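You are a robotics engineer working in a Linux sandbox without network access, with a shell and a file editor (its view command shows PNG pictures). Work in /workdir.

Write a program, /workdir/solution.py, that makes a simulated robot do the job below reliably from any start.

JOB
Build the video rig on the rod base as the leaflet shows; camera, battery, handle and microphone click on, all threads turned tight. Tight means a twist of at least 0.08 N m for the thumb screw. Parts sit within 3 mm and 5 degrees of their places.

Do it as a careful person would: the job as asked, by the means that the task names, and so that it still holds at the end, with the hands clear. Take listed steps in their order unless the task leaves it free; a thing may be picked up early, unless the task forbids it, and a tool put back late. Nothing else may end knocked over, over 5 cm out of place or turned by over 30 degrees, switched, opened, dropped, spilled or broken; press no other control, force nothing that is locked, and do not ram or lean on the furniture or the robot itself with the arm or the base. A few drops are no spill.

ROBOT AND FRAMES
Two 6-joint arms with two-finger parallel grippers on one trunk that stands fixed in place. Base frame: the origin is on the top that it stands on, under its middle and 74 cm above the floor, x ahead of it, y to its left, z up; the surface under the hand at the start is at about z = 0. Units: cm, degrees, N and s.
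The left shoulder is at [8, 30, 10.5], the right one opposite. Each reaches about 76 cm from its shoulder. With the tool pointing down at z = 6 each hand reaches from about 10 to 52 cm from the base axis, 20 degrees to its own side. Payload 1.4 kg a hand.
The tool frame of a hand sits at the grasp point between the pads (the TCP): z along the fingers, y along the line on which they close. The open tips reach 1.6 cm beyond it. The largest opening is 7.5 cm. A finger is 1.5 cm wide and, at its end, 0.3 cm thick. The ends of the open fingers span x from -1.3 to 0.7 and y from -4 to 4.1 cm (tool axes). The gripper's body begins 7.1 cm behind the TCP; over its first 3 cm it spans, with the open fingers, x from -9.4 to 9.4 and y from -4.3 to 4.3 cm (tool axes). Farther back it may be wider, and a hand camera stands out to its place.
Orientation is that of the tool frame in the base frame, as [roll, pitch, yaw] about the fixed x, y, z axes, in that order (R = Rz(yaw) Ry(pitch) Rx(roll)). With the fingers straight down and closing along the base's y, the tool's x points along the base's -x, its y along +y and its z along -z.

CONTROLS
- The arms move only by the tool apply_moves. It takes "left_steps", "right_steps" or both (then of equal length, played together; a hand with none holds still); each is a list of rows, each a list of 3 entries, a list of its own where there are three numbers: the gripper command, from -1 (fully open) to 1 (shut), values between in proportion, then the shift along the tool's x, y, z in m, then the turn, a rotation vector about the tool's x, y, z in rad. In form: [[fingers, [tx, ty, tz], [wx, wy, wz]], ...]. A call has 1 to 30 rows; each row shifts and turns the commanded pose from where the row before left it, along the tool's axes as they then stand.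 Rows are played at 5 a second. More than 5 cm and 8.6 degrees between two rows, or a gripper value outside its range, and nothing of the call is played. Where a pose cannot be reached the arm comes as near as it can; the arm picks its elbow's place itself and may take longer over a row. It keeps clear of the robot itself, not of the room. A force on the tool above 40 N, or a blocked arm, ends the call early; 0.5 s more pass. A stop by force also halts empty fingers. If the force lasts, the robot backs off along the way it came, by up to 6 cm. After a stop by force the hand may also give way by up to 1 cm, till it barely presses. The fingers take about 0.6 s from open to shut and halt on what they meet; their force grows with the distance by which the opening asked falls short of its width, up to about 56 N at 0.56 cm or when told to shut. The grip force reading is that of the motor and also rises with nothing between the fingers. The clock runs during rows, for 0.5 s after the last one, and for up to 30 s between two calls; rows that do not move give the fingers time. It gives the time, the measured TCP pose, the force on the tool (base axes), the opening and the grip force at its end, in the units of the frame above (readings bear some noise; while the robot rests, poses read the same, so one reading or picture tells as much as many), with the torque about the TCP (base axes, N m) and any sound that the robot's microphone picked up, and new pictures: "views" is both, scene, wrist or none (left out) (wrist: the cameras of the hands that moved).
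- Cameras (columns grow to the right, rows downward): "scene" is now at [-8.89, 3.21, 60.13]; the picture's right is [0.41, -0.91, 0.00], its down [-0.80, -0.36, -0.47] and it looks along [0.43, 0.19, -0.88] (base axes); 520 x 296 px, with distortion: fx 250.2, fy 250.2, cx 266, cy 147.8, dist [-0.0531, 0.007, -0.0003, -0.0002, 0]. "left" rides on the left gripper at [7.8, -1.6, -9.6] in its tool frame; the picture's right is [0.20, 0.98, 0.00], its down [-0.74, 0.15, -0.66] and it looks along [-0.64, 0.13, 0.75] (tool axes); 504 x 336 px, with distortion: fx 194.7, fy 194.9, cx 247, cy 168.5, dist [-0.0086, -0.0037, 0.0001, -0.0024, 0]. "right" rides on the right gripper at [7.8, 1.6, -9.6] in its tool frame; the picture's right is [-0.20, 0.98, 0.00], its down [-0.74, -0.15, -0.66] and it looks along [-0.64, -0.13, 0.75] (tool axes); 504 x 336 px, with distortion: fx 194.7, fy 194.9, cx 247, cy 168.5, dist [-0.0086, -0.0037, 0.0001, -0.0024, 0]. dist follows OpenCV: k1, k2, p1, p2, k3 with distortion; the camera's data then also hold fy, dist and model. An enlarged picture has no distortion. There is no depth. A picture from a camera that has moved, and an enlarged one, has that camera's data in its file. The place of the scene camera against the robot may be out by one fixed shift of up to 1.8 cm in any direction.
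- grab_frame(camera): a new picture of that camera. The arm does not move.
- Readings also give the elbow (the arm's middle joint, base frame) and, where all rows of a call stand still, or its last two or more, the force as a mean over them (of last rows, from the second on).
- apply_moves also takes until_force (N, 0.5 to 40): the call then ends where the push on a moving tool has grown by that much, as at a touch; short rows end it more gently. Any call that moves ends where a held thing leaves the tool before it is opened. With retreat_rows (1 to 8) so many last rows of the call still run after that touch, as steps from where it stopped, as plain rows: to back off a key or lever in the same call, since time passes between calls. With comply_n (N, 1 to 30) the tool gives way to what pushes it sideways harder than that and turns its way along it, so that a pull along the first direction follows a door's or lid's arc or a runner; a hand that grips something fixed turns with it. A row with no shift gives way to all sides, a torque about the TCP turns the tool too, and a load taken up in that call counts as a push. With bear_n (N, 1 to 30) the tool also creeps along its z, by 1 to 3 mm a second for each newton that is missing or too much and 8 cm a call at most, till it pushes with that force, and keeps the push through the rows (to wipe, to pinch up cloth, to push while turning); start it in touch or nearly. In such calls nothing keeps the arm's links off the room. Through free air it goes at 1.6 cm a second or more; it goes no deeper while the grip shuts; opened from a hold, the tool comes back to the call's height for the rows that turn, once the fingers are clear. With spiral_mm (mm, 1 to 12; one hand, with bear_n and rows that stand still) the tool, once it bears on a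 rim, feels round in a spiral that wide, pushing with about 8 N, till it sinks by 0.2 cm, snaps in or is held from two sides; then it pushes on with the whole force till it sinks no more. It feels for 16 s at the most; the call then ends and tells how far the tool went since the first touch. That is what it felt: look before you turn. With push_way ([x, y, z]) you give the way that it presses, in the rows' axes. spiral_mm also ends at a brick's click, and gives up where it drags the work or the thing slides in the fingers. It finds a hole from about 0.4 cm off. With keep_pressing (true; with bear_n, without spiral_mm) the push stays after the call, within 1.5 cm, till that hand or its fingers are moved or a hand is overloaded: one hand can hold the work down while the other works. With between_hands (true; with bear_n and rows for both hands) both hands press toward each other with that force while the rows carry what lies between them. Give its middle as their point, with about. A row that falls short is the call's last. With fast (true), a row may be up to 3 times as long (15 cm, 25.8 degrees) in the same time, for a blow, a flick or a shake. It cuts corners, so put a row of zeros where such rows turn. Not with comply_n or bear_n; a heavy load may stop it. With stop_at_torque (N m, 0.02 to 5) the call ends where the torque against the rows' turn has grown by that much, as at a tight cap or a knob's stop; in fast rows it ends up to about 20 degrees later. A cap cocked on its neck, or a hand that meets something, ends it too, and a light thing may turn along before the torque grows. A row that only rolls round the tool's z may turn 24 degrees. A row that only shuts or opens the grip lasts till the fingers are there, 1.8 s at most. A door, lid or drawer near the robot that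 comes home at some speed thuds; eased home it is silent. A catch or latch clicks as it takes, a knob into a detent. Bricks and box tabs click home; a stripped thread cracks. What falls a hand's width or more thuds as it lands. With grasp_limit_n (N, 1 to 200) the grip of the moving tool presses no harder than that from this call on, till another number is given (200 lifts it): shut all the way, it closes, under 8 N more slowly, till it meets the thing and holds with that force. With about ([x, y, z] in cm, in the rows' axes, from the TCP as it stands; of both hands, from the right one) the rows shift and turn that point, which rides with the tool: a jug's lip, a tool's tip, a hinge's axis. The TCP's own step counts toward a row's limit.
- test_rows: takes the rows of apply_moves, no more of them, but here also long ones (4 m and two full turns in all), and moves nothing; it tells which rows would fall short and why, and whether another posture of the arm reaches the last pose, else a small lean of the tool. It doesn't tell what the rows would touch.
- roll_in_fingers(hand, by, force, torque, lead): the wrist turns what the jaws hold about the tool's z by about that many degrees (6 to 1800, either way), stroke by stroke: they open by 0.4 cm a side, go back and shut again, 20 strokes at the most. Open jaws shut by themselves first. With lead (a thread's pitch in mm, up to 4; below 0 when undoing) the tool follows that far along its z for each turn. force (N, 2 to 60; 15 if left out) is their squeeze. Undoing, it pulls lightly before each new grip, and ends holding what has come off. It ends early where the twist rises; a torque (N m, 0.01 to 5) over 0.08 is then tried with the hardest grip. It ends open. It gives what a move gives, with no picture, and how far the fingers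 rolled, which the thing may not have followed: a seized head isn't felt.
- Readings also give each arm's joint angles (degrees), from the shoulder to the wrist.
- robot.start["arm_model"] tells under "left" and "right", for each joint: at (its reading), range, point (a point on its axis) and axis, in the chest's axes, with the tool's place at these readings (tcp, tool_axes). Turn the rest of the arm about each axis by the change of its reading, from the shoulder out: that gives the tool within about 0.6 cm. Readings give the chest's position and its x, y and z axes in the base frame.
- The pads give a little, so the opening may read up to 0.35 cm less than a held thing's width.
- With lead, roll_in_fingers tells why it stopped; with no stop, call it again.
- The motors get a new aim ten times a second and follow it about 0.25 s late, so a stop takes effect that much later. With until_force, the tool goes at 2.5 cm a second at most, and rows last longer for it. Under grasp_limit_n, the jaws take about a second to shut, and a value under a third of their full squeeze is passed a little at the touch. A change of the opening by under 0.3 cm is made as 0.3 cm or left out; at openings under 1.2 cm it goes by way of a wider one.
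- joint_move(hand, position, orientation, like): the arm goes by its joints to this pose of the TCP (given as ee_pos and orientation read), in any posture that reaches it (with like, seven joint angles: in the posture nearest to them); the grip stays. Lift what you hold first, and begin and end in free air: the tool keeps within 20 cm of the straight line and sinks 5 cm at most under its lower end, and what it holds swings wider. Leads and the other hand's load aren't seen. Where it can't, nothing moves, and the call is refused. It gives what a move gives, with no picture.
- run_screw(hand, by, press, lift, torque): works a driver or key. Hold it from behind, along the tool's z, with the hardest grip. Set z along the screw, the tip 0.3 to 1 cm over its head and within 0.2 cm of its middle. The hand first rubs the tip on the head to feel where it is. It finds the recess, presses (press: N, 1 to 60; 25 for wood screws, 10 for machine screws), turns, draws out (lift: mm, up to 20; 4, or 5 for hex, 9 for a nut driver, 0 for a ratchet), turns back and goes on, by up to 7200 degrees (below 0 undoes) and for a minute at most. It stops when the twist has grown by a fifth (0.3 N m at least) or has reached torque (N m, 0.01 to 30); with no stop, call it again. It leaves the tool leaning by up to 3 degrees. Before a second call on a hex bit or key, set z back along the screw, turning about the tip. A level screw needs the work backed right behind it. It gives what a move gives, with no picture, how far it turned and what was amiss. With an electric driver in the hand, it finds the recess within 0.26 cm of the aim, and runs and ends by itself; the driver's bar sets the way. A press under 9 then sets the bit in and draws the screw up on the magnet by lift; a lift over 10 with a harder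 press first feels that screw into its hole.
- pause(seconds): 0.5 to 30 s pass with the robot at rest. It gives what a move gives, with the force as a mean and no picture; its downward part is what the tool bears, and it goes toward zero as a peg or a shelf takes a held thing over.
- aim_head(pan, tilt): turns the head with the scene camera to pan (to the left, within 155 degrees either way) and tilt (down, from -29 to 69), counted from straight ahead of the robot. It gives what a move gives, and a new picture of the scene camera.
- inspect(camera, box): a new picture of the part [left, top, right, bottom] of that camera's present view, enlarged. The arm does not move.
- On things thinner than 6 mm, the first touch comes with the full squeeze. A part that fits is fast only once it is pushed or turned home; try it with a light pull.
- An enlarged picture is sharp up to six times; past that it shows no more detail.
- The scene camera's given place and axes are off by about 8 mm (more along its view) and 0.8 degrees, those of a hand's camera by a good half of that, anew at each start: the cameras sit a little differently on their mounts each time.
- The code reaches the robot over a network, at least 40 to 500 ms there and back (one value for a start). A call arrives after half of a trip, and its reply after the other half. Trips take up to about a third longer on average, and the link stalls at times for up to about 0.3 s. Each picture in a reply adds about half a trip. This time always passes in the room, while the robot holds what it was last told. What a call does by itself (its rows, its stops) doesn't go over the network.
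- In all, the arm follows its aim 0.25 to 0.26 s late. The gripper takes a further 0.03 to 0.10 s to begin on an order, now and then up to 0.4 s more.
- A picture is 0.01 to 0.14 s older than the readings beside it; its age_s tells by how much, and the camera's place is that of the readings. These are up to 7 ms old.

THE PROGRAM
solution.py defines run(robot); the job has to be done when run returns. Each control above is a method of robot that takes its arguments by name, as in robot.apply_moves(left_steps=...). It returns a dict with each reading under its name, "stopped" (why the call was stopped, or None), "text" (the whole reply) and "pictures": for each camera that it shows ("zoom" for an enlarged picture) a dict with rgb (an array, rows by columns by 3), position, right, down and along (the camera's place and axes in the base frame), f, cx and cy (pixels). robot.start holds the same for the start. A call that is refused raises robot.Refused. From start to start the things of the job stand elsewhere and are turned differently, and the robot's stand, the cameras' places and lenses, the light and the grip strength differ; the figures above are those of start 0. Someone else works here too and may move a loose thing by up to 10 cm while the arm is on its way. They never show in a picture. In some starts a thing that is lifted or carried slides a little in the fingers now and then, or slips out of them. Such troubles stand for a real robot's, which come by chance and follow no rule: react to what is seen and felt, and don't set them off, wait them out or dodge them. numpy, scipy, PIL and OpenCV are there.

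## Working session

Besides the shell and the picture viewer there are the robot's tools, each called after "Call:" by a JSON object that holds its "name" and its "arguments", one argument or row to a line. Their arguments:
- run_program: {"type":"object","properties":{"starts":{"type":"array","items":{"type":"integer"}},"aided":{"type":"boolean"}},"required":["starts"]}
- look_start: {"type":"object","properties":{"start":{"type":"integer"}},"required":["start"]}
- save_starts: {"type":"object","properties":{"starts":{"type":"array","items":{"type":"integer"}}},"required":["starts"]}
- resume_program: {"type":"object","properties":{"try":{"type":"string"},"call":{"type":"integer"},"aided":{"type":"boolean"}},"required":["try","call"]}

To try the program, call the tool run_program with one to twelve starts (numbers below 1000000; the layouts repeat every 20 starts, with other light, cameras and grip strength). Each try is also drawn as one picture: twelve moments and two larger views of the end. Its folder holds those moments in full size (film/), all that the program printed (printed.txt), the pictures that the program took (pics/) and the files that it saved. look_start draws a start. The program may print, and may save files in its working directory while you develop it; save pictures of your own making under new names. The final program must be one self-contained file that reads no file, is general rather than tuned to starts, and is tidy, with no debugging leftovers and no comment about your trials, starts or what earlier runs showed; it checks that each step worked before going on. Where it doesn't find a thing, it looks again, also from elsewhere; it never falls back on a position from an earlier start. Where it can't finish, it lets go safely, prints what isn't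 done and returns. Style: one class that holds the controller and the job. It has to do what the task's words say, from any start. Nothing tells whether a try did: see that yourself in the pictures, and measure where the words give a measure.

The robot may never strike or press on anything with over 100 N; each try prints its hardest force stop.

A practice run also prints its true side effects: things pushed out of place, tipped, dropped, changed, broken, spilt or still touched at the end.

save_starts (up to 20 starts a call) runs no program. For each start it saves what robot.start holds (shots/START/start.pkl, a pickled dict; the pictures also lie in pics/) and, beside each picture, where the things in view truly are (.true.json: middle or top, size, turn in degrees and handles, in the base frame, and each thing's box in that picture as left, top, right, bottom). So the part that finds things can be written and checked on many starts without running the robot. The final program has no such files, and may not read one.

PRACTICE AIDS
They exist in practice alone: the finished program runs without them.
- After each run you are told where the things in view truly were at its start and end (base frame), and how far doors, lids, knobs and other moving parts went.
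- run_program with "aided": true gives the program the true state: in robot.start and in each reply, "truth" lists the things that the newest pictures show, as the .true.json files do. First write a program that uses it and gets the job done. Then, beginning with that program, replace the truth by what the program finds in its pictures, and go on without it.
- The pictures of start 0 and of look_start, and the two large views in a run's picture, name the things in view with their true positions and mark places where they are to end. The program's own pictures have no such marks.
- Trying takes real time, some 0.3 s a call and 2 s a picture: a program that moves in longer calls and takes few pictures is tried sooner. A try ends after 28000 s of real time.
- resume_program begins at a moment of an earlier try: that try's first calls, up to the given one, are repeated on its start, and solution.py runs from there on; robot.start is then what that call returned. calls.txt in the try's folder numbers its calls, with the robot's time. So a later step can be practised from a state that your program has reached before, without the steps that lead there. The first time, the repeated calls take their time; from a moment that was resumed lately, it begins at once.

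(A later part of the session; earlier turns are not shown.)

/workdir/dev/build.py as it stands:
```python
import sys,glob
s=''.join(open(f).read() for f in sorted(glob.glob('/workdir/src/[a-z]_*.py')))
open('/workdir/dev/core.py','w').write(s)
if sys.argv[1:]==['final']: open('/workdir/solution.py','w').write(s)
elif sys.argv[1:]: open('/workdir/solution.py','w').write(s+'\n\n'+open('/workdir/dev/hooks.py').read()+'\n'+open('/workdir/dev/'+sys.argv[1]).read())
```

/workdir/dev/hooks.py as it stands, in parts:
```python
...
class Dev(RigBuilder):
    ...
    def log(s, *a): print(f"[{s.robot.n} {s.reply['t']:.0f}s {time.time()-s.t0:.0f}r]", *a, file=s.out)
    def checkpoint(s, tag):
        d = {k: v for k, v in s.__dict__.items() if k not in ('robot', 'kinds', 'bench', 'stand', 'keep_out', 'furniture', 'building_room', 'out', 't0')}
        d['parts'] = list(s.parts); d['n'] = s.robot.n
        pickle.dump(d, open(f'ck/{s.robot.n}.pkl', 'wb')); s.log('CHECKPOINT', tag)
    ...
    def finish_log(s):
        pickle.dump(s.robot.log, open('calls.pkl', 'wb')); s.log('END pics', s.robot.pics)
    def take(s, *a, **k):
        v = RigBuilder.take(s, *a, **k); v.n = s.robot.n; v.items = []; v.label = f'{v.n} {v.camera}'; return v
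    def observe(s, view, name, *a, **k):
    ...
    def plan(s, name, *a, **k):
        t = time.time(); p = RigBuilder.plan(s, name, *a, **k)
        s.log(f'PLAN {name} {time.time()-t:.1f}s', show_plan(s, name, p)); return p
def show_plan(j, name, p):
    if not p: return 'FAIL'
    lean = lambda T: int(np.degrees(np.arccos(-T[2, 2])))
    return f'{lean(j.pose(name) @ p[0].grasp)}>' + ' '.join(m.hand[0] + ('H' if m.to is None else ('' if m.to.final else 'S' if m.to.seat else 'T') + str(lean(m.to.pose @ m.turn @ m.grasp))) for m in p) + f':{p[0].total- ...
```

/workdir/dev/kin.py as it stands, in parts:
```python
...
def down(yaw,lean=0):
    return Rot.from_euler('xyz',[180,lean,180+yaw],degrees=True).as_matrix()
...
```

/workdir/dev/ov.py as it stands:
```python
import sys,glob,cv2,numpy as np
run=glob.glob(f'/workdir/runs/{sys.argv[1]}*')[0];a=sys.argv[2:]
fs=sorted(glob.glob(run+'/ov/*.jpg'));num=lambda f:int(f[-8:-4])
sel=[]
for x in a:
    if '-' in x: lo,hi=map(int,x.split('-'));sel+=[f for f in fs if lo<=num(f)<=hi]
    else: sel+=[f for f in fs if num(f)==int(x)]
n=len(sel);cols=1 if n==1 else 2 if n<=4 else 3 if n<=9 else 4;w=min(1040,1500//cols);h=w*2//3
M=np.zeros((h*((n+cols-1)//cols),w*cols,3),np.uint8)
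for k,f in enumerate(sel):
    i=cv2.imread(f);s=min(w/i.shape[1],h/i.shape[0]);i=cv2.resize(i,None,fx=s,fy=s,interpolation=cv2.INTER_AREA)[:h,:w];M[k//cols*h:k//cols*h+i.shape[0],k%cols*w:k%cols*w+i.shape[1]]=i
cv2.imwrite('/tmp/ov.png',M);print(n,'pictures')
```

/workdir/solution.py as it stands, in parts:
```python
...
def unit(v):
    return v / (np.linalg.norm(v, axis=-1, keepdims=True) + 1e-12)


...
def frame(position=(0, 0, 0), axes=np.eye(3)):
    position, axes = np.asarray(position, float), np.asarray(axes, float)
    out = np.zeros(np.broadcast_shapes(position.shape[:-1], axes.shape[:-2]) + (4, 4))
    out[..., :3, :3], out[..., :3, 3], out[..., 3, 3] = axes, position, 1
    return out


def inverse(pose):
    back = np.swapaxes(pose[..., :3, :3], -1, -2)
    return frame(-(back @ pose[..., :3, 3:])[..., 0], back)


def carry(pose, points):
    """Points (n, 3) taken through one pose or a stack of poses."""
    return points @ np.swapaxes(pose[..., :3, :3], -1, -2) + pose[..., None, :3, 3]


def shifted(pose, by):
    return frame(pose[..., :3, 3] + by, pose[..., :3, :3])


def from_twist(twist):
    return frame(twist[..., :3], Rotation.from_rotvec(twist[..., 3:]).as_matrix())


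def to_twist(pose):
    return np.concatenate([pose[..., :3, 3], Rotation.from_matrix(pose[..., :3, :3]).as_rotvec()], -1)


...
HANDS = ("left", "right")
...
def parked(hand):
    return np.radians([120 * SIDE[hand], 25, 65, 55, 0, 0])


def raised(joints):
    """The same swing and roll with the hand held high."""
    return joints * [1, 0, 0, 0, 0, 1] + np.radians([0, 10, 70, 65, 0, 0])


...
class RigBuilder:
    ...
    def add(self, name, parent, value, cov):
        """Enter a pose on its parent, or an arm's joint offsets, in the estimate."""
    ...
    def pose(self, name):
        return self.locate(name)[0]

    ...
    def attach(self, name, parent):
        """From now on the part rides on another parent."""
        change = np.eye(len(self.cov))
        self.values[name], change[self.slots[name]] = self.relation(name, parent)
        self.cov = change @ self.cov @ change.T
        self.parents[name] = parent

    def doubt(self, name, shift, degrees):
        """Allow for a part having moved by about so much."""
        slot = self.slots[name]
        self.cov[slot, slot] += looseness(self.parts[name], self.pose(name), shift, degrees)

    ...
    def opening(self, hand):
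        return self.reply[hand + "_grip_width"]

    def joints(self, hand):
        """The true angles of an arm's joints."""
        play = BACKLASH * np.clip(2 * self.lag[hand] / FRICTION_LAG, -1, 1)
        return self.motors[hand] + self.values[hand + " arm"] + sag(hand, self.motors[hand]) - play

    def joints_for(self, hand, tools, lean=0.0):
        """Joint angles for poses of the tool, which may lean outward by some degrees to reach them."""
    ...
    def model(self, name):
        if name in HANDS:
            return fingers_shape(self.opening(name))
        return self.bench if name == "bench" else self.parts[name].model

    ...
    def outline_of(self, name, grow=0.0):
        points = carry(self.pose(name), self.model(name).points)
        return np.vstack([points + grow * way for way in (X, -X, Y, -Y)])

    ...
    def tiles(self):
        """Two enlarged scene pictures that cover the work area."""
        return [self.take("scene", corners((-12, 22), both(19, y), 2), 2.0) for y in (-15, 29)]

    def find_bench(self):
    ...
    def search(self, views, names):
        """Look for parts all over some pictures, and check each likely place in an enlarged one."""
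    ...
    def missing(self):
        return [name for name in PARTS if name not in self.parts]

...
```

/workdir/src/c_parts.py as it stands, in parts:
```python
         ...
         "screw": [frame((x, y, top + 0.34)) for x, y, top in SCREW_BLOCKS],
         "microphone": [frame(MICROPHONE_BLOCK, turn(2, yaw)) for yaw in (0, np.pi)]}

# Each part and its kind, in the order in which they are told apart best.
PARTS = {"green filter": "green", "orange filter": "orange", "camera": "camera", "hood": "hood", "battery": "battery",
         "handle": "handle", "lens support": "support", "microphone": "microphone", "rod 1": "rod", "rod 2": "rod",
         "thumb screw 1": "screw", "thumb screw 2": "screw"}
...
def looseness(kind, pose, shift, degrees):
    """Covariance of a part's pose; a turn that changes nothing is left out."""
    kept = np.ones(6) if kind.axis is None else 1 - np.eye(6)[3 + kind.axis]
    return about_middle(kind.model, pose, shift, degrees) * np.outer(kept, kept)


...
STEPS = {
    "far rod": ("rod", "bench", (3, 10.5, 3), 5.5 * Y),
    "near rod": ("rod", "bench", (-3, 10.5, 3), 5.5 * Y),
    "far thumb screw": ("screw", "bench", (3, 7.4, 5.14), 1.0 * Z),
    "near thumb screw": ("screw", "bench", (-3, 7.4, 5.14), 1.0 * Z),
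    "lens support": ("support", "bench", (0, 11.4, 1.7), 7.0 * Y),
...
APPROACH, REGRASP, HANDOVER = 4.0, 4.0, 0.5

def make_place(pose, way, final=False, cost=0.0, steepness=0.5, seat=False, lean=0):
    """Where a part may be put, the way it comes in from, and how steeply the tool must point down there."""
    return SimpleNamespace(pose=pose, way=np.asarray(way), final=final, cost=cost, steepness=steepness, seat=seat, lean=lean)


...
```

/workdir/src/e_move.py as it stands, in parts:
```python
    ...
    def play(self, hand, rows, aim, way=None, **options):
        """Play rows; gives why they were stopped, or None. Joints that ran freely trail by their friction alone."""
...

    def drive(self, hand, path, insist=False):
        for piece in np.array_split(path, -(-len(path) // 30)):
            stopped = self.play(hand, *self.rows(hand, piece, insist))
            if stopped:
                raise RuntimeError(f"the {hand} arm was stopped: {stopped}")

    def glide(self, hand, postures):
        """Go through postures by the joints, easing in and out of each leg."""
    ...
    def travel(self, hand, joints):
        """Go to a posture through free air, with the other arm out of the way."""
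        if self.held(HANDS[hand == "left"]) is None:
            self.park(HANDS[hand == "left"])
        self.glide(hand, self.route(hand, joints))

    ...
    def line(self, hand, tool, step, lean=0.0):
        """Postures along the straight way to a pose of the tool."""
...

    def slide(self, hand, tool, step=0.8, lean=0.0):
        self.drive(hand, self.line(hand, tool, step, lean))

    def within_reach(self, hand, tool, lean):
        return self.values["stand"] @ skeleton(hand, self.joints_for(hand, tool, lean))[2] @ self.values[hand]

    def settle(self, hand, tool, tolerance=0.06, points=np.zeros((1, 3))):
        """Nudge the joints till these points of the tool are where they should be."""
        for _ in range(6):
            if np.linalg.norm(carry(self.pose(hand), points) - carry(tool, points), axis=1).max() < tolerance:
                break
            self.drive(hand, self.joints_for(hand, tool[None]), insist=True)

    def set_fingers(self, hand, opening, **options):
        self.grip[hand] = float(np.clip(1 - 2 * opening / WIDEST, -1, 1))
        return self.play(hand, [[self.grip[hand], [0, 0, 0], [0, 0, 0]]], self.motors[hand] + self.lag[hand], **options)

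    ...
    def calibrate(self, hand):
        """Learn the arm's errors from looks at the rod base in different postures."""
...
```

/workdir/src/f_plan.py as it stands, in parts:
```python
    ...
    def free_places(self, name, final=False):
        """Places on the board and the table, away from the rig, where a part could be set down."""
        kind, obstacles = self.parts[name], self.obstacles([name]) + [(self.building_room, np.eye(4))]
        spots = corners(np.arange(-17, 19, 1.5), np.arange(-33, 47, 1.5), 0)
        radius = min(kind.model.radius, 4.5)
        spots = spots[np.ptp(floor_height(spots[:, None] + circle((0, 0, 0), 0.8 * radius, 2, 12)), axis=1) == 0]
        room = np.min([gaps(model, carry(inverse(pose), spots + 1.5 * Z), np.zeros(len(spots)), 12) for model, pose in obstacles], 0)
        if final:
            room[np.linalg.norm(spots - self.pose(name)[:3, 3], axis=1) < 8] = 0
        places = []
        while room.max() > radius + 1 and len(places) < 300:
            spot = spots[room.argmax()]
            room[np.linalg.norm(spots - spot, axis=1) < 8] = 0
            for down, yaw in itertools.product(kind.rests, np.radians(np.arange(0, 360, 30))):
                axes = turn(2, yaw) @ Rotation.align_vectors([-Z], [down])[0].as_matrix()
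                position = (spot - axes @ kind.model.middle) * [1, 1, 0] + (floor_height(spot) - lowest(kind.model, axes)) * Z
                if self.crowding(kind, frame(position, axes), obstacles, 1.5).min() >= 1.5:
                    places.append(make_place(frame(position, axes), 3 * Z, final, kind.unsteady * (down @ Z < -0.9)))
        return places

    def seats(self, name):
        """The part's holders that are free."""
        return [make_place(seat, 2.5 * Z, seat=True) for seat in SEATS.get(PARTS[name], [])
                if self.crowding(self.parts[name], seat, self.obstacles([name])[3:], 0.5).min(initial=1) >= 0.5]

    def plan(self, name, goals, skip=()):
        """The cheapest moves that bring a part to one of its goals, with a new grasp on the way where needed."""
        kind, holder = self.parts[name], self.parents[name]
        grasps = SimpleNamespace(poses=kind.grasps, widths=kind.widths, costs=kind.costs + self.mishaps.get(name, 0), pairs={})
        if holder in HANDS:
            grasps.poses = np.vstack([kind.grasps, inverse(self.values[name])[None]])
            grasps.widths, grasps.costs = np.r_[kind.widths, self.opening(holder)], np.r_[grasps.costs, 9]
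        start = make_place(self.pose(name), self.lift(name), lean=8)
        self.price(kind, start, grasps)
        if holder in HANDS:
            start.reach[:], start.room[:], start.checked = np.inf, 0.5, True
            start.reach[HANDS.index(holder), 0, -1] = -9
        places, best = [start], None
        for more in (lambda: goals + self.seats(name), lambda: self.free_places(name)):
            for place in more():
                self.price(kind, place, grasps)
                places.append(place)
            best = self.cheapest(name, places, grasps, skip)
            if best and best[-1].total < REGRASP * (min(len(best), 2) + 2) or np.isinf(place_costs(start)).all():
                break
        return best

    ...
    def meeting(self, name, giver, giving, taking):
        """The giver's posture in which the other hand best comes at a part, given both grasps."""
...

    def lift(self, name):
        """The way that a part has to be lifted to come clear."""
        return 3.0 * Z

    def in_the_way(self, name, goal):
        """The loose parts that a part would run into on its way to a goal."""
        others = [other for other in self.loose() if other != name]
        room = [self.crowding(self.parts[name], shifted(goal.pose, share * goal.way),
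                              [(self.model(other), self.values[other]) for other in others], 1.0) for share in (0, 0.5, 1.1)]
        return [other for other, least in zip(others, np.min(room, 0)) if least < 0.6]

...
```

Call:
{"name": "run_program", "arguments": {
  "starts": [4],
  "aided": true
}}

```text
start 4: the program ran to its end; ended at 222 s after 89 calls; force stops 0; side effects: none; picture: runs/024_start4/film.png
truly, at the start (base frame, cm): rig rod middle [30.8, 23.0, 1.5], turned -28.0 degrees; rig rod middle [45.2, 46.9, 1.5], turned -52.0 degrees; lens support middle [32.6, 50.3, 2.8], turned -83.0 degrees; matte box hood middle [29.8, 38.0, 6.1], turned 159.0 degrees; orange filter slide middle [43.0, 22.8, 5.8], turned -90.0 degrees; green filter slide middle [43.0, 17.2, 5.8], turned -90.0 degrees; thumb screw middle [41.5, -3.2, 1.8], turned -156.0 degrees; thumb screw middle [45.6, 27.6, 1.8], turned -127.0 degrees; box camera middle [22.2, -22.0, 3.6], turned 15.0 degrees; block battery middle [46.1, -29.0, 2.8], turned 169.0 degrees; top handle middle [46.7, -13.8, 2.1], turned 172.0 degrees; rig microphone middle [48.2, 4.2, 2.0], turned -97.0 degrees; white lead middle [42.0, -38.0, 0.3]; green lead middle [42.0, -41.5, 0.3]; yellow lead middle [42.0, -45.0, 0.3]; white plug middle [25.0, -38.0, 0.6], turned -90.0 degrees
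truly, at the end (base frame, cm): rig rod middle [33.0, 12.5, 3.0], turned -90.0 degrees; lens support middle [32.6, 50.3, 2.8], turned -83.0 degrees; matte box hood middle [29.8, 38.0, 6.1], turned 159.0 degrees; orange filter slide middle [43.0, 22.8, 5.8], turned -90.0 degrees; green filter slide middle [43.0, 17.2, 5.8], turned -90.0 degrees; thumb screw middle [41.5, -3.2, 1.8], turned -156.0 degrees; thumb screw middle [45.6, 27.6, 1.8], turned -127.0 degrees; box camera middle [22.2, -22.0, 3.6], turned 16.0 degrees; block battery middle [46.1, -29.0, 2.8], turned 169.0 degrees; top handle middle [46.7, -13.8, 2.1], turned 172.0 degrees; rig microphone middle [48.2, 4.2, 2.0], turned -97.0 degrees; video rig work board middle [35.5, 8.5, 1.5], turned -90.0 degrees; rod base middle [30.0, 2.0, 2.8], turned -90.0 degrees; video rig leaflet middle [63.5, 14.7, 13.3], turned -90.0 degrees; blue lead middle [42.0, 56.0, 0.3]; blue plug middle [25.0, 56.0, 0.6], turned -90.0 degrees
missing []
```

```bash
cd /workdir; sed -n '/CHECKPOINT prepared/,$p' runs/024_start4/log.txt; python3 dev/ov.py 024 57-100
```

```text
[51 162s 149r] CHECKPOINT prepared
[51 162s 149r] in way []
[51 162s 152r] PLAN rod 2 2.6s 8>l16:2.0
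[52 166s 154r]   play left 1 {} lag [ 0.28  0.16 -0.19  0.01 -0.2   0.15] F [2.1, -2.5, -1.7] w 2.61 None []
[52 166s 154r]   route right 2 nodes 0.1s to [-120.   25.   65.   55.    0.    0.]
[55 180s 162r]   route left 3 nodes 0.3s to [-16.  -3. 121.  55.   2.  13.]
[58 190s 169r]   see left:bench share 0.99 n 188 surprise 1.2 moved 0.09cm 0.1deg off 0.1px
[58 190s 170r]   see left:rod 2 share 0.79 n 146 surprise 1.9 moved 0.15cm 0.5deg off 0.0px
[60 192s 171r]   see left:bench share 0.94 n 221 surprise 2.6 moved 0.08cm 0.1deg off 0.2px
[60 192s 171r]   see left:rod 2 share 0.82 n 141 surprise 1.5 moved 0.02cm 1.4deg off 0.0px
[61 194s 172r]   settle 0.09->0.09 in 0
[62 195s 174r]   play left 1 {} lag [-0.15 -0.11  0.27 -0.2   0.04 -0.15] F [0.4, 0.1, -0.2] w 1.36 None []
[63 196s 176r] CHECKPOINT picked
[63 196s 177r] PLAN rod 2 1.4s 6>l16:0.5
[63 196s 177r]   route left 3 nodes 0.1s to [-19.  22. 100.  71.  12.  71.]
[65 202s 184r]   see left:bench share 0.88 n 278 surprise 1.0 moved 0.07cm 0.1deg off 0.1px
[66 202s 185r]   see left:bench share 0.87 n 283 surprise 0.8 moved 0.02cm 0.1deg off 0.2px
[66 202s 185r]   see left:rod 2 FAILED n 98
[67 202s 186r]   see scene:bench share 1.00 n 306 surprise 0.7 moved 0.02cm 0.1deg off 0.2px
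[67 202s 186r]   see scene:rod 2 share 0.88 n 133 surprise 0.7 moved 0.11cm 2.3deg off 0.0px
[69 204s 188r]   see left:bench share 0.87 n 280 surprise 0.5 moved 0.03cm 0.0deg off 0.1px
[70 204s 189r]   see left:bench share 0.87 n 286 surprise 0.3 moved 0.01cm 0.0deg off 0.1px
[70 204s 189r]   see left:rod 2 share 0.73 n 96 surprise 17.4 moved 0.11cm 1.6deg off 0.5px
[71 204s 190r]   see scene:bench share 1.00 n 299 surprise 0.2 moved 0.01cm 0.0deg off 0.1px
[71 204s 190r]   see scene:rod 2 share 0.88 n 132 surprise 0.1 moved 0.01cm 0.0deg off 0.0px
[73 207s 192r]   settle 0.06->0.03 in 1
[73 207s 192r] CHECKPOINT lined up
[74 208s 193r]   play left 2 {} lag [-0.28  0.14 -0.2  -0.25  0.16  0.13] F [-0.7, 0.8, -1.1] w 1.36 None []
[74 208s 193r] -0.2 [ 2.98 15.79  2.97  0.    0.26  0.  ]
[75 209s 195r]   play left 2 {} lag [-0.32  0.17 -0.2  -0.44  0.26 -0.31] F [-1.8, 0.4, -0.6] w 1.36 None []
[75 209s 195r] -0.8 [ 2.95 15.27  3.    0.    0.27 -0.  ]
[76 210s 197r]   play left 3 {} lag [-0.52  0.33 -0.46 -0.13  0.24 -0.3 ] F [-1.1, 0.2, 0.6] w 1.36 None []
[76 210s 197r] -1.4000000000000001 [ 3.   14.75  2.96 -0.    0.26  0.  ]
[77 211s 200r]   play left 3 {} lag [ 0.02  0.4  -0.4   0.32  0.44  0.34] F [-2.8, 2.4, -0.8] w 1.36 None []
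[77 211s 200r] -2.0000000000000004 [ 2.91 13.93  3.02  0.    0.26  0.  ]
[78 212s 201r]   play left 2 {} lag [-0.27  0.27 -0.28  0.2   0.33 -0.29] F [-1.7, 0.1, -0.5] w 1.36 None []
[78 212s 201r] -2.6000000000000005 [ 3.   13.44  3.    0.    0.26 -0.  ]
[79 213s 203r]   play left 3 {} lag [-0.32  0.14 -0.16  0.07  0.21 -0.51] F [-1.9, 1.1, -0.4] w 1.36 None []
[79 213s 203r] -3.2000000000000006 [ 3.02 12.83  2.98  0.    0.26 -0.01]
[80 214s 205r]   play left 3 {} lag [-0.23  0.16 -0.16 -0.21  0.05 -0.07] F [-1.2, 0.5, -1.0] w 1.36 None []
[80 214s 205r] -3.8000000000000007 [ 2.99 12.12  2.99 -0.    0.26  0.  ]
[81 215s 207r]   play left 2 {} lag [-0.25  0.26 -0.26  0.15  0.21 -0.12] F [-1.4, 0.2, -1.2] w 1.36 None []
[81 215s 207r] -4.400000000000001 [ 2.96 11.61  3.01  0.    0.26 -0.  ]
[82 217s 209r]   play left 3 {} lag [-0.28  0.02  0.03 -0.24  0.35 -0.15] F [-1.5, 0.6, -1.4] w 1.36 None []
[82 217s 209r] -5.000000000000001 [ 2.98 11.06  3.01  0.01  0.27  0.  ]
[83 218s 211r]   play left 3 {} lag [-0.29  0.29 -0.45  0.02  0.21 -0.06] F [0.7, 0.6, 0.9] w 1.36 None []
[83 218s 211r] -5.6000000000000005 [ 3.   10.41  2.93 -0.    0.26  0.  ]
[84 219s 214r]   play left 3 {} lag [-0.92  0.09 -0.26 -0.7   0.59 -0.6 ] F [-1.2, 3.8, -2.3] w 1.36 None []
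[84 219s 214r] -6.200000000000001 [ 2.91 10.42  2.99  0.01  0.27  0.  ]
[85 219s 215r]   see left:bench share 0.94 n 315 surprise 2.7 moved 0.10cm 0.1deg off 0.2px
[85 219s 215r]   see left:rod 2 share 0.63 n 77 surprise 1.7 moved 0.02cm 0.1deg off 0.2px
[86 219s 216r]   see scene:bench share 0.99 n 375 surprise 0.5 moved 0.01cm 0.0deg off 0.3px
[86 219s 216r]   see scene:rod 2 share 0.88 n 57 surprise 2.1 moved 0.02cm 0.1deg off 0.1px
[86 219s 216r] [ 2.96 10.5   2.97  0.01  0.27  0.01]
[87 220s 217r]   play left 1 {} lag [ 0.43  0.23 -0.18  0.66  0.28  0.24] F [-0.9, -0.2, -0.3] w 2.46 None []
[88 222s 218r]   play left 5 {} lag [ 0.58  0.68 -0.15  1.35 -0.48  0.54] F [-4.7, 2.0, -1.2] w 2.46 None []
[89 222s 219r]   see left:bench share 0.95 n 347 surprise 0.9 moved 0.05cm 0.0deg off 0.1px
[89 222s 219r]   see left:rod 2 share 0.77 n 99 surprise 4.2 moved 0.37cm 2.0deg off 0.0px
[89 222s 219r] [ 2.95 10.45  2.62 -0.02  0.27 -0.  ]
[89 222s 219r] END pics 38
11 pictures
```

View /workdir/runs/024_start4/film.png

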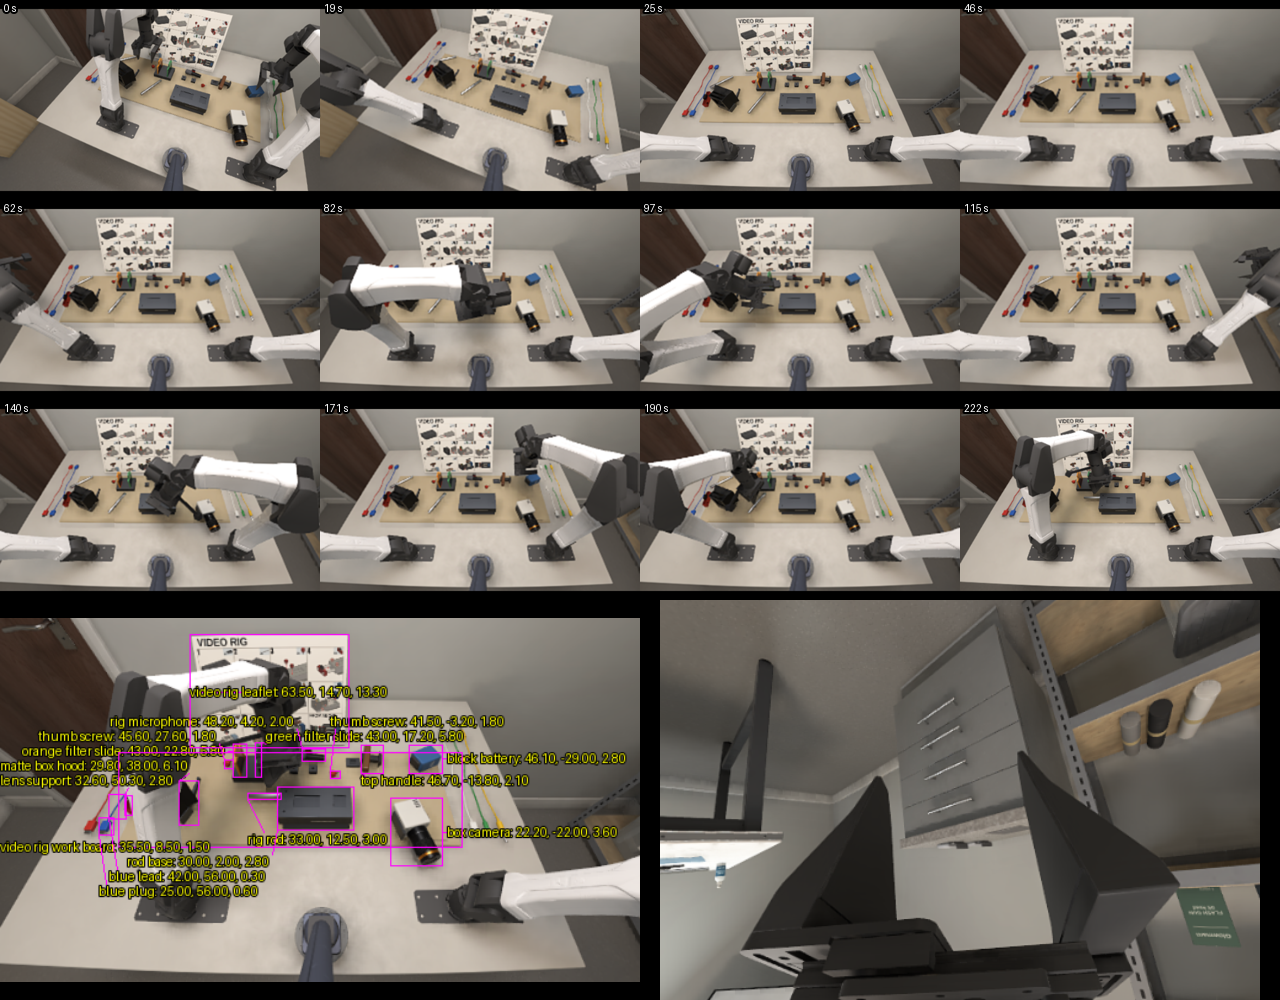

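View /tmp/ov.png

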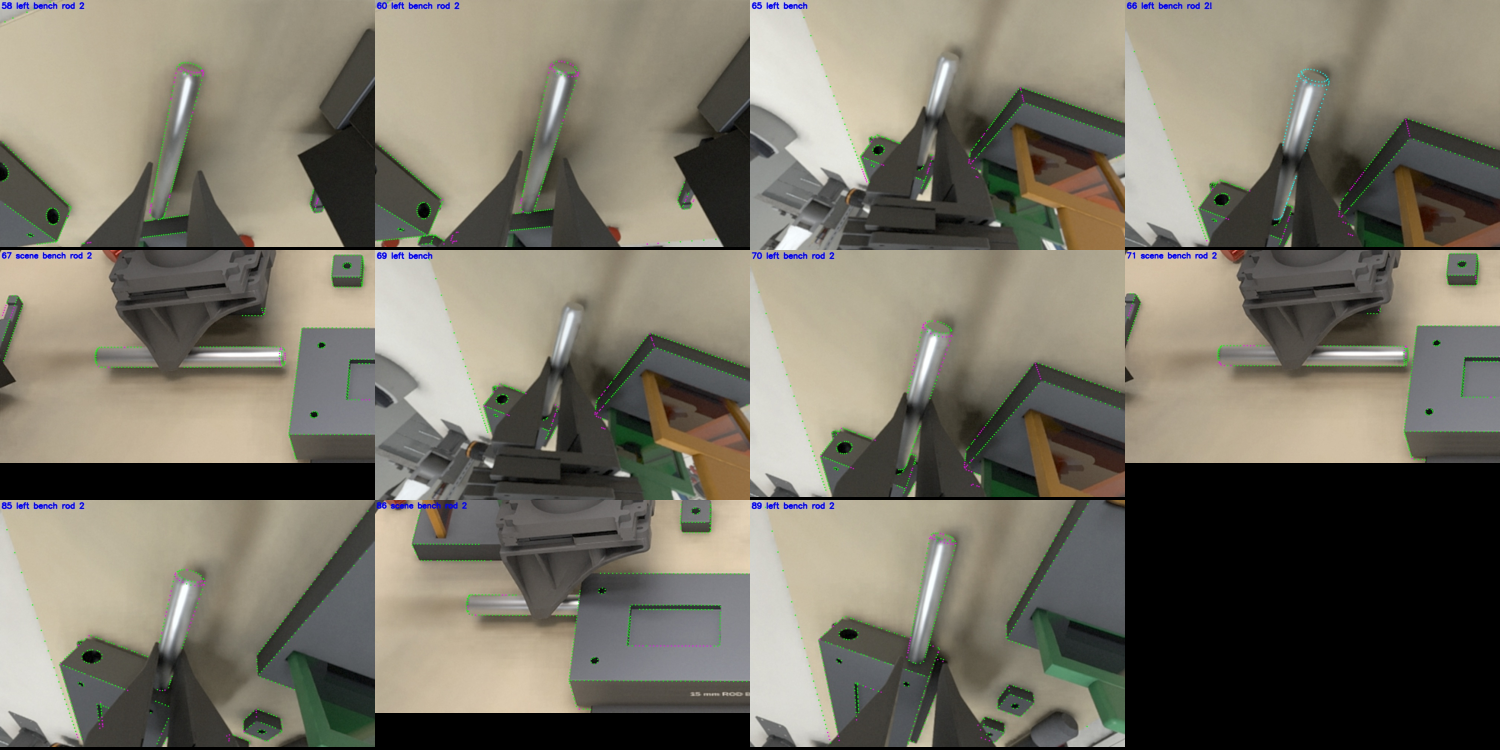

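```bash
cd /workdir; python3 - <<'E'
import re
p='src/c_parts.py';s=open(p).read()
s=s.replace('''def make_place(pose, way, final=False, cost=0.0, steepness=0.5, seat=False, lean=0):
    """Where a part may be put, the way it comes in from, and how steeply the tool must point down there."""
    return SimpleNamespace(pose=pose, way=np.asarray(way), final=final, cost=cost, steepness=steepness, seat=seat, lean=lean)
''','''def make_place(pose, out=Z, depth=0.0, **more):
    """Where a part may be put: the way out of there, how deep it sits, and how steeply the tool must point down."""
    plain = dict(final=False, cost=0.0, steepness=0.5, lean=0, carrier="bench", offset=pose, step=None)
    return SimpleNamespace(pose=pose, out=out, depth=depth, way=(depth + 1.5) * out, **{**plain, **more})
''')
s=s.replace('''# Each part and its kind''','''SEAT_DEPTHS = {"green": 1.9, "orange": 1.9, "screw": 1.0, "microphone": 0.6}

# Each part and its kind''').replace('for yaw in (0, np.pi)]}\n\nSEAT','for yaw in (0, np.pi)]}\nSEAT')
open(p,'w').write(s)
p='src/f_plan.py';s=open(p).read()
s=s.replace("make_place(frame(position, axes), 3 * Z, final, kind.unsteady * (down @ Z < -0.9))","make_place(frame(position, axes), final=final, cost=kind.unsteady * (down @ Z < -0.9))")
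s=s.replace("make_place(seat, 2.5 * Z, seat=True)","make_place(seat, Z, SEAT_DEPTHS[PARTS[name]])")
s=s.replace("make_place(self.pose(name), self.lift(name), lean=8)","make_place(self.pose(name), Z, 2.0, lean=8)")
s=s.replace('''    def lift(self, name):
        """The way that a part has to be lifted to come clear."""
        return 3.0 * Z

''','')
open(p,'w').write(s)
p='src/e_move.py';s=open(p).read()
s=s.replace('''    def drive(self, hand, path, insist=False):
        for piece in np.array_split(path, -(-len(path) // 30)):
            stopped = self.play(hand, *self.rows(hand, piece, insist))
''','''    def drive(self, hand, path, insist=False, touching=False):
        for piece in np.array_split(path, -(-len(path) // 30)):
            rows, aim, way = self.rows(hand, piece, insist)
            stopped = self.play(hand, rows, aim, None if touching else way)
''')
s=s.replace('''    def slide(self, hand, tool, step=0.8, lean=0.0):
        self.drive(hand, self.line(hand, tool, step, lean))
''','''    def slide(self, hand, tool, step=0.8, lean=0.0, touching=False):
        self.drive(hand, self.line(hand, tool, step, lean), touching=touching)
''')
open(p,'w').write(s)
p='dev/hooks.py';s=open(p).read()
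s=s.replace("'S' if m.to.seat else","'S' if m.to.depth else")
open(p,'w').write(s)
E
cat > src/g_hands.py <<'E'

    # ------------------------------------------------------------ taking and leaving

    def regard(self, camera, name, *others):
        """Look closely at a part and at what is around it; tells whether the part was seen."""
        view = self.take(camera, self.outline_of(name, 2.0), 6.0 if camera == "scene" else 3.0)
        for other in others:
            self.observe(view, other)
        return self.observe(view, name, tries=2) is not None

    def pick(self, name, move):
        """Take a part from where it lies or from the other hand."""
        hand, kind, giver = move.hand, self.parts[name], self.parents[name]

        def tool(back):
            return self.pose(name) @ move.grasp @ frame(-back * Z)
        self.set_fingers(hand, kind.opening(move.width))
        self.travel(hand, self.joints_for(hand, tool(APPROACH), 16))
        for back in (2.0, 0.0):
            self.doubt(name, 0.1, 1.0)
            if not self.regard(hand, name, "bench"):
                raise RuntimeError(f"the {name} is not where it was")
            self.slide(hand, self.within_reach(hand, tool(back), 8), 0.6, 16)
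        self.settle(hand, self.within_reach(hand, tool(0), 8), 0.1)
        self.set_fingers(hand, 0)
        if abs(self.opening(hand) + 0.1 - move.width) > 0.3 + 0.05 * move.width:
            raise RuntimeError(f"the fingers did not close on the {name}")
        self.attach(name, hand)
        offset = to_twist(self.values[name] @ move.grasp) * [1, 0, 1, 0, 1, 0]
        self.add(name, hand, from_twist(offset) @ inverse(move.grasp), looseness(kind, np.eye(4), 0.12, 2.5))
        if giver in HANDS:
            self.let_go(giver, kind)
        else:
            self.slide(hand, shifted(self.pose(hand), 3.5 * Z), 0.6, 16)

    def let_go(self, hand, kind):
        """Open the fingers and draw them back."""
        self.set_fingers(hand, kind.opening(self.opening(hand) + 0.1))
        self.slide(hand, self.pose(hand) @ frame(-APPROACH * Z), 0.8, 16)

    def hand_over(self, name, move):
        """Hold a part out and take it with the other hand."""
        giver = self.parents[name]
        self.travel(giver, self.meeting(name, giver, inverse(self.values[name]), move.grasp))
        self.doubt(name, 0.15, 2.5)
        for camera in (giver, "scene"):
            self.regard(camera, name)
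        self.pick(name, move)

    def tool_at(self, name, move, gap):
        """The tool's pose that holds a part so many cm short of its place."""
        place = move.to
        return shifted(self.pose(place.carrier) @ place.offset @ move.turn, gap * place.out) @ inverse(self.values[name])

    def gap(self, name, move):
        """How many cm a held part is short of its place."""
        return (self.pose(move.hand) - self.tool_at(name, move, 0))[:3, 3] @ move.to.out

    def line_up(self, name, move):
        """Bring a held part right before its place, going by both cameras."""
        hand, place = move.hand, move.to
        self.doubt(name, 0.15, 2.5)
        for gap in (0.9, 0.3):
            self.observe(self.take(hand), "bench")
            for camera in (hand, "scene"):
                self.regard(camera, name, *{"bench", place.carrier})
            self.slide(hand, self.tool_at(name, move, place.depth + gap), 0.4)
        points = self.parts[name].model.points
        ahead = points @ (place.out @ self.pose(name)[:3, :3])
        self.settle(hand, self.tool_at(name, move, place.depth + 0.3), 0.05,
                    carry(self.values[name], points[ahead < ahead.min() + 0.3]))

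    def press(self, hand, way, force, seconds=2.0, **options):
        """Push along a way of the world with a force."""
        rows = int(5 * seconds) * [[self.grip[hand], [0, 0, 0], [0, 0, 0]]]
        self.play(hand, rows, self.motors[hand], bear_n=force, push_way=(way @ self.pose(hand)[:3, :3]).tolist(), **options)
        self.lag[hand] = np.zeros(6)

    def relax(self, hand):
        self.drive(hand, self.joints(hand)[None], touching=True)

    def put(self, name, move):
        """Set a held part down at a place, or fit it there."""
        hand, place, kind = move.hand, move.to, self.parts[name]
        self.travel(hand, self.joints_for(hand, self.tool_at(name, move, place.depth + 1.5)))
        self.line_up(name, move)
        self.insert(name, move)
        self.attach(name, place.carrier)
        self.let_go(hand, kind)
        self.doubt(name, 0.15, 2.0)
        for camera in (hand, "scene"):
            self.regard(camera, name, *{"bench", place.carrier})

    def insert(self, name, move):
        hand, place = move.hand, move.to
        if place.depth > 1.2:
            self.slide(hand, self.tool_at(name, move, place.depth - 0.8), 0.2, touching=True)
            if self.gap(name, move) > place.depth - 0.45:
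                raise RuntimeError(f"the {name} did not go in")
        self.slide(hand, self.tool_at(name, move, -0.2), 0.4, touching=True)
        self.relax(hand)

    def goal(self, step):
        kind, carrier, at, way = STEPS[step]
        return make_place(self.pose(carrier) @ frame(at), unit(way), np.linalg.norm(way), final=True, carrier=carrier,
                          offset=frame(at), step=step, steepness=-0.999 if kind == "screw" else 0.5)
E
cat > src/h_job.py <<'E'

    # ------------------------------------------------------------ the job

    def prepare(self):
        """Clear the view, find everything and learn the arms' errors."""
        for hand in HANDS:
            now = self.joints(hand)
            self.glide(hand, [now, raised(now), raised(parked(hand)), parked(hand)])
        self.find_bench()
        self.search(self.tiles(), self.missing())
        for hand in HANDS:
            self.calibrate(hand)
        self.margin = 1.5

    def bring(self, name, goals, until_held=False):
        """Take a part to one of its goals, planning anew after each grasp."""
        for _ in range(12):
            moves = self.plan(name, goals)
            if not moves:
                raise RuntimeError(f"no way to move the {name}")
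            if self.parents[name] != moves[0].hand:
                self.pick(name, moves[0])
            elif moves[0].to is None:
                self.hand_over(name, moves[1])
            elif until_held and moves[0].to.final:
                return moves[0]
            else:
                self.put(name, moves[0])
                if moves[0].to.final:
                    return
        raise RuntimeError(f"the {name} took too many grasps")
E
cat > dev/x3.py <<'E'
def run(robot):
    j=Dev(robot,'/workdir/runs/024_start4/ck/89.pkl') if 0 else Dev(robot,'/workdir/runs/024_start4/ck/51.pkl')
    try:
        for step,name in (('far rod','rod 2'),('near rod','rod 1')):
            goal=j.goal(step);j.log('in way',j.in_the_way(name,goal))
            j.bring(name,[goal]);j.placed[step]=name;j.log('DONE',step,to_twist(j.pose(name)));j.checkpoint(step)
        name='thumb screw 1';goal=j.goal('far thumb screw')
        m=j.bring(name,[goal],True);j.checkpoint('screw held')
        j.travel(m.hand, j.joints_for(m.hand, j.tool_at(name, m, goal.depth + 1.5)))
        j.line_up(name,m);j.move=m;j.checkpoint('screw lined')
    finally: j.finish_log()
E
python3 dev/build.py x3.py; python3 -c "import ast;ast.parse(open('solution.py').read())"
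```

```text
(no output)
```

Call:
{"name": "resume_program", "arguments": {
  "try": "024_start4",
  "call": 51,
  "aided": true
}}

```text
start 4: the program crashed; ended at 254 s after 59 calls; force stops 0; side effects: rig rod1 is still touched; picture: runs/025_start4/film.png
truly, at the start (base frame, cm): rig rod middle [30.8, 23.0, 1.5], turned -28.0 degrees; rig rod middle [45.2, 46.9, 1.5], turned -52.0 degrees; lens support middle [32.6, 50.3, 2.8], turned -83.0 degrees; matte box hood middle [29.8, 38.0, 6.1], turned 159.0 degrees; orange filter slide middle [43.0, 22.8, 5.8], turned -90.0 degrees; green filter slide middle [43.0, 17.2, 5.8], turned -90.0 degrees; thumb screw middle [41.5, -3.2, 1.8], turned -156.0 degrees; thumb screw middle [45.6, 27.6, 1.8], turned -127.0 degrees; box camera middle [22.2, -22.0, 3.6], turned 15.0 degrees; block battery middle [46.1, -29.0, 2.8], turned 169.0 degrees; top handle middle [46.7, -13.8, 2.1], turned 172.0 degrees; rig microphone middle [48.2, 4.2, 2.0], turned -97.0 degrees; white lead middle [42.0, -38.0, 0.3]; green lead middle [42.0, -41.5, 0.3]; yellow lead middle [42.0, -45.0, 0.3]; white plug middle [25.0, -38.0, 0.6], turned -90.0 degrees
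truly, at the end (base frame, cm): rig rod middle [33.0, 12.6, 3.0], turned -90.0 degrees; rig rod middle [26.9, 17.9, 3.1], turned -89.0 degrees; matte box hood middle [29.8, 38.0, 6.1], turned 159.0 degrees; orange filter slide middle [43.0, 22.8, 5.8], turned -90.0 degrees; green filter slide middle [43.0, 17.2, 5.8], turned -90.0 degrees; thumb screw middle [41.5, -3.2, 1.8], turned -156.0 degrees; thumb screw middle [45.6, 27.6, 1.8], turned -127.0 degrees; box camera middle [22.2, -22.0, 3.6], turned 16.0 degrees; block battery middle [46.1, -29.0, 2.8], turned 171.0 degrees; top handle middle [46.7, -13.8, 2.1], turned 172.0 degrees; rig microphone middle [48.2, 4.2, 2.0], turned -97.0 degrees; video rig work board middle [35.5, 8.5, 1.5], turned -90.0 degrees; rod base middle [30.0, 2.0, 2.8], turned -90.0 degrees; video rig leaflet middle [63.5, 14.7, 13.3], turned -90.0 degrees; blue lead middle [42.0, 56.0, 0.3]; red lead middle [42.0, 60.0, 0.3]
Traceback (most recent call last):
  File "solution.py", line 1795, in run
    j.bring(name,[goal]);j.placed[step]=name;j.log('DONE',step,to_twist(j.pose(name)));j.checkpoint(step)
    ~~~~~~~^^^^^^^^^^^^^
  File "solution.py", line 1699, in bring
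    self.put(name, moves[0])
    ~~~~~~~~^^^^^^^^^^^^^^^^
  File "solution.py", line 1652, in put
    self.insert(name, move)
    ~~~~~~~~~~~^^^^^^^^^^^^
  File "solution.py", line 1664, in insert
    raise RuntimeError(f"the {name} did not go in")
RuntimeError: the rod 1 did not go in
```

```bash
cd /workdir; cut -c1-170 runs/025_start4/log.txt; head -5 runs/025_start4/calls.txt; tail -3 runs/025_start4/calls.txt | cut -c1-200; ls runs/025_start4/ck
```

```text
[51 162s 3r] in way []
[51 162s 5r] PLAN rod 2 2.2s 0>l15:2.1
[52 168s 9r]   play left 1 {} lag [ 0.28  0.13 -0.15 -0.02 -0.2   0.15] F [0.9, -0.5, -1.2] w 2.61 None []
[52 168s 9r]   route right 2 nodes 0.1s to [-120.   25.   65.   55.    0.    0.]
[55 182s 19r]   route left 3 nodes 0.9s to [-16.   2. 117.  61.   0.  12.]
[58 193s 26r]   see left:bench share 0.99 n 184 surprise 1.4 moved 0.08cm 0.1deg off 0.1px
[58 193s 26r]   see left:rod 2 share 0.83 n 147 surprise 2.4 moved 0.17cm 0.6deg off 0.0px
[60 195s 27r]   see left:bench share 0.98 n 160 surprise 3.1 moved 0.10cm 0.1deg off 0.2px
[60 195s 27r]   see left:rod 2 share 0.85 n 148 surprise 0.3 moved 0.06cm 0.3deg off 0.0px
[62 197s 30r]   settle 0.18->0.08 in 1
[63 198s 32r]   play left 1 {} lag [-0.28 -0.12  0.12  0.33 -0.31 -0.15] F [0.8, 0.2, 0.1] w 1.36 None []
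[64 200s 36r] PLAN rod 2 2.2s 0>l0:0.2
[64 200s 36r]   route left 2 nodes 0.1s to [-24.  10. 115.  56.   0.  67.]
[66 206s 44r]   see left:bench share 0.90 n 252 surprise 2.0 moved 0.11cm 0.1deg off 0.1px
[67 206s 45r]   see left:bench share 0.87 n 254 surprise 0.8 moved 0.03cm 0.1deg off 0.1px
[67 206s 45r]   see left:rod 2 share 0.71 n 89 surprise 1.5 moved 0.24cm 0.5deg off 0.0px
[68 206s 46r]   see scene:bench share 1.01 n 301 surprise 0.8 moved 0.03cm 0.1deg off 0.2px
[68 206s 46r]   see scene:rod 2 share 0.92 n 96 surprise 2.9 moved 0.16cm 0.7deg off 0.1px
[70 208s 48r]   see left:bench share 0.88 n 263 surprise 0.6 moved 0.02cm 0.0deg off 0.2px
[71 208s 49r]   see left:bench share 0.83 n 259 surprise 0.3 moved 0.01cm 0.0deg off 0.2px
[71 208s 49r]   see left:rod 2 share 0.71 n 93 surprise 0.4 moved 0.02cm 0.0deg off 0.0px
[72 208s 50r]   see scene:bench share 1.01 n 270 surprise 0.3 moved 0.01cm 0.0deg off 0.2px
[72 208s 50r]   see scene:rod 2 share 0.92 n 95 surprise 0.4 moved 0.01cm 0.0deg off 0.2px
[79 214s 57r]   settle 0.08->0.14 in 6
[80 216s 60r]   play left 6 {} lag [-0.49  0.09 -0.08 -0.07 -0.08 -0.49] F [-2.9, 1.0, -1.9] w 1.36 None []
[81 219s 66r]   play left 13 {} lag [-0.43  0.39 -0.43  0.1   0.39 -0.38] F [-0.3, 1.6, -0.3] w 1.36 None []
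[82 220s 68r]   play left 1 {} lag [-0.42  0.42 -0.46  0.16  0.41 -0.37] F [-0.8, 1.8, -1.0] w 1.36 None []
[83 221s 70r]   play left 1 {} lag [-0.42  0.41 -0.45  0.2   0.41 -0.36] F [0.0, 0.7, -0.5] w 2.57 None []
[85 223s 71r]   see left:bench share 0.90 n 346 surprise 1.0 moved 0.07cm 0.1deg off 0.1px
[85 223s 72r]   see left:rod 2 share 0.71 n 99 surprise 1.8 moved 0.17cm 1.6deg off 0.0px
[86 223s 72r]   see scene:bench share 1.01 n 378 surprise 0.2 moved 0.01cm 0.0deg off 0.2px
[86 223s 72r]   see scene:rod 2 share 0.99 n 78 surprise 1.3 moved 0.08cm 0.7deg off 0.1px
[86 223s 72r] DONE far rod [ 3.   10.56  2.94 -0.01 -0.    0.  ]
[86 223s 72r] CHECKPOINT far rod
[86 223s 72r] in way []
[86 223s 74r] PLAN rod 1 1.9s 0>l30:1.5
[87 226s 76r]   play left 1 {} lag [ 0.3  -0.21 -0.13  0.2   0.43  0.17] F [-0.6, 1.1, -1.7] w 2.57 None []
[87 226s 76r]   route left 3 nodes 0.2s to [19. 40. 66. 75. -1. 70.]
[89 230s 79r]   see left:bench share 0.80 n 187 surprise 1.2 moved 0.16cm 0.1deg off 0.1px
[89 230s 79r]   see left:rod 1 share 0.76 n 144 surprise 4.6 moved 0.32cm 1.3deg off 0.1px
[91 232s 81r]   see left:bench share 0.86 n 168 surprise 0.2 moved 0.02cm 0.0deg off 0.2px
[91 232s 82r]   see left:rod 1 share 0.85 n 144 surprise 1.6 moved 0.13cm 0.7deg off 0.0px
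[92 234s 83r]   settle 0.04->0.04 in 0
[93 235s 85r]   play left 1 {} lag [ 0.28  0.33  0.09 -0.05  0.28  0.15] F [0.3, -0.3, 0.8] w 1.36 None []
[94 237s 89r] PLAN rod 1 2.1s 0>l30:0.2
[94 237s 90r]   route left 3 nodes 0.7s to [-47. -21. 149.  31. -21.  47.]
[96 244s 99r]   see left:bench share 0.95 n 233 surprise 1.2 moved 0.07cm 0.1deg off 0.1px
[97 244s 100r]   see left:bench share 0.97 n 265 surprise 0.3 moved 0.01cm 0.0deg off 0.1px
[97 244s 100r]   see left:rod 1 share 0.87 n 93 surprise 0.6 moved 0.14cm 0.7deg off 0.0px
[98 244s 101r]   see scene:bench share 1.02 n 178 surprise 0.9 moved 0.00cm 0.0deg off 0.2px
[98 244s 101r]   see scene:rod 1 FAILED n 22
[100 246s 103r]   see left:bench share 0.93 n 237 surprise 0.8 moved 0.03cm 0.0deg off 0.1px
[101 246s 103r]   see left:bench share 0.95 n 278 surprise 0.9 moved 0.02cm 0.0deg off 0.3px
[101 246s 104r]   see left:rod 1 share 0.86 n 92 surprise 0.0 moved 0.00cm 0.0deg off 0.0px
[102 246s 104r]   see scene:bench share 1.00 n 191 surprise 0.7 moved 0.02cm 0.0deg off 0.1px
[102 246s 104r]   see scene:rod 1 share 0.76 n 25 surprise 0.5 moved 0.02cm 0.1deg off 0.1px
[109 252s 111r]   settle 0.17->0.08 in 6
[110 254s 114r]   play left 6 {} lag [-0.5   0.1  -0.07 -1.12  0.78 -0.06] F [-0.8, 4.2, 1.1] w 1.36 None []
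[110 254s 114r] END pics 18
1 7.9 s apply_moves
2 13.1 s apply_moves
3 18.5 s apply_moves
4 23.7 s apply_moves
5 25.0 s aim_head
108 251.2 s apply_moves
109 252.0 s apply_moves
110 253.8 s apply_moves
86.pkl
```

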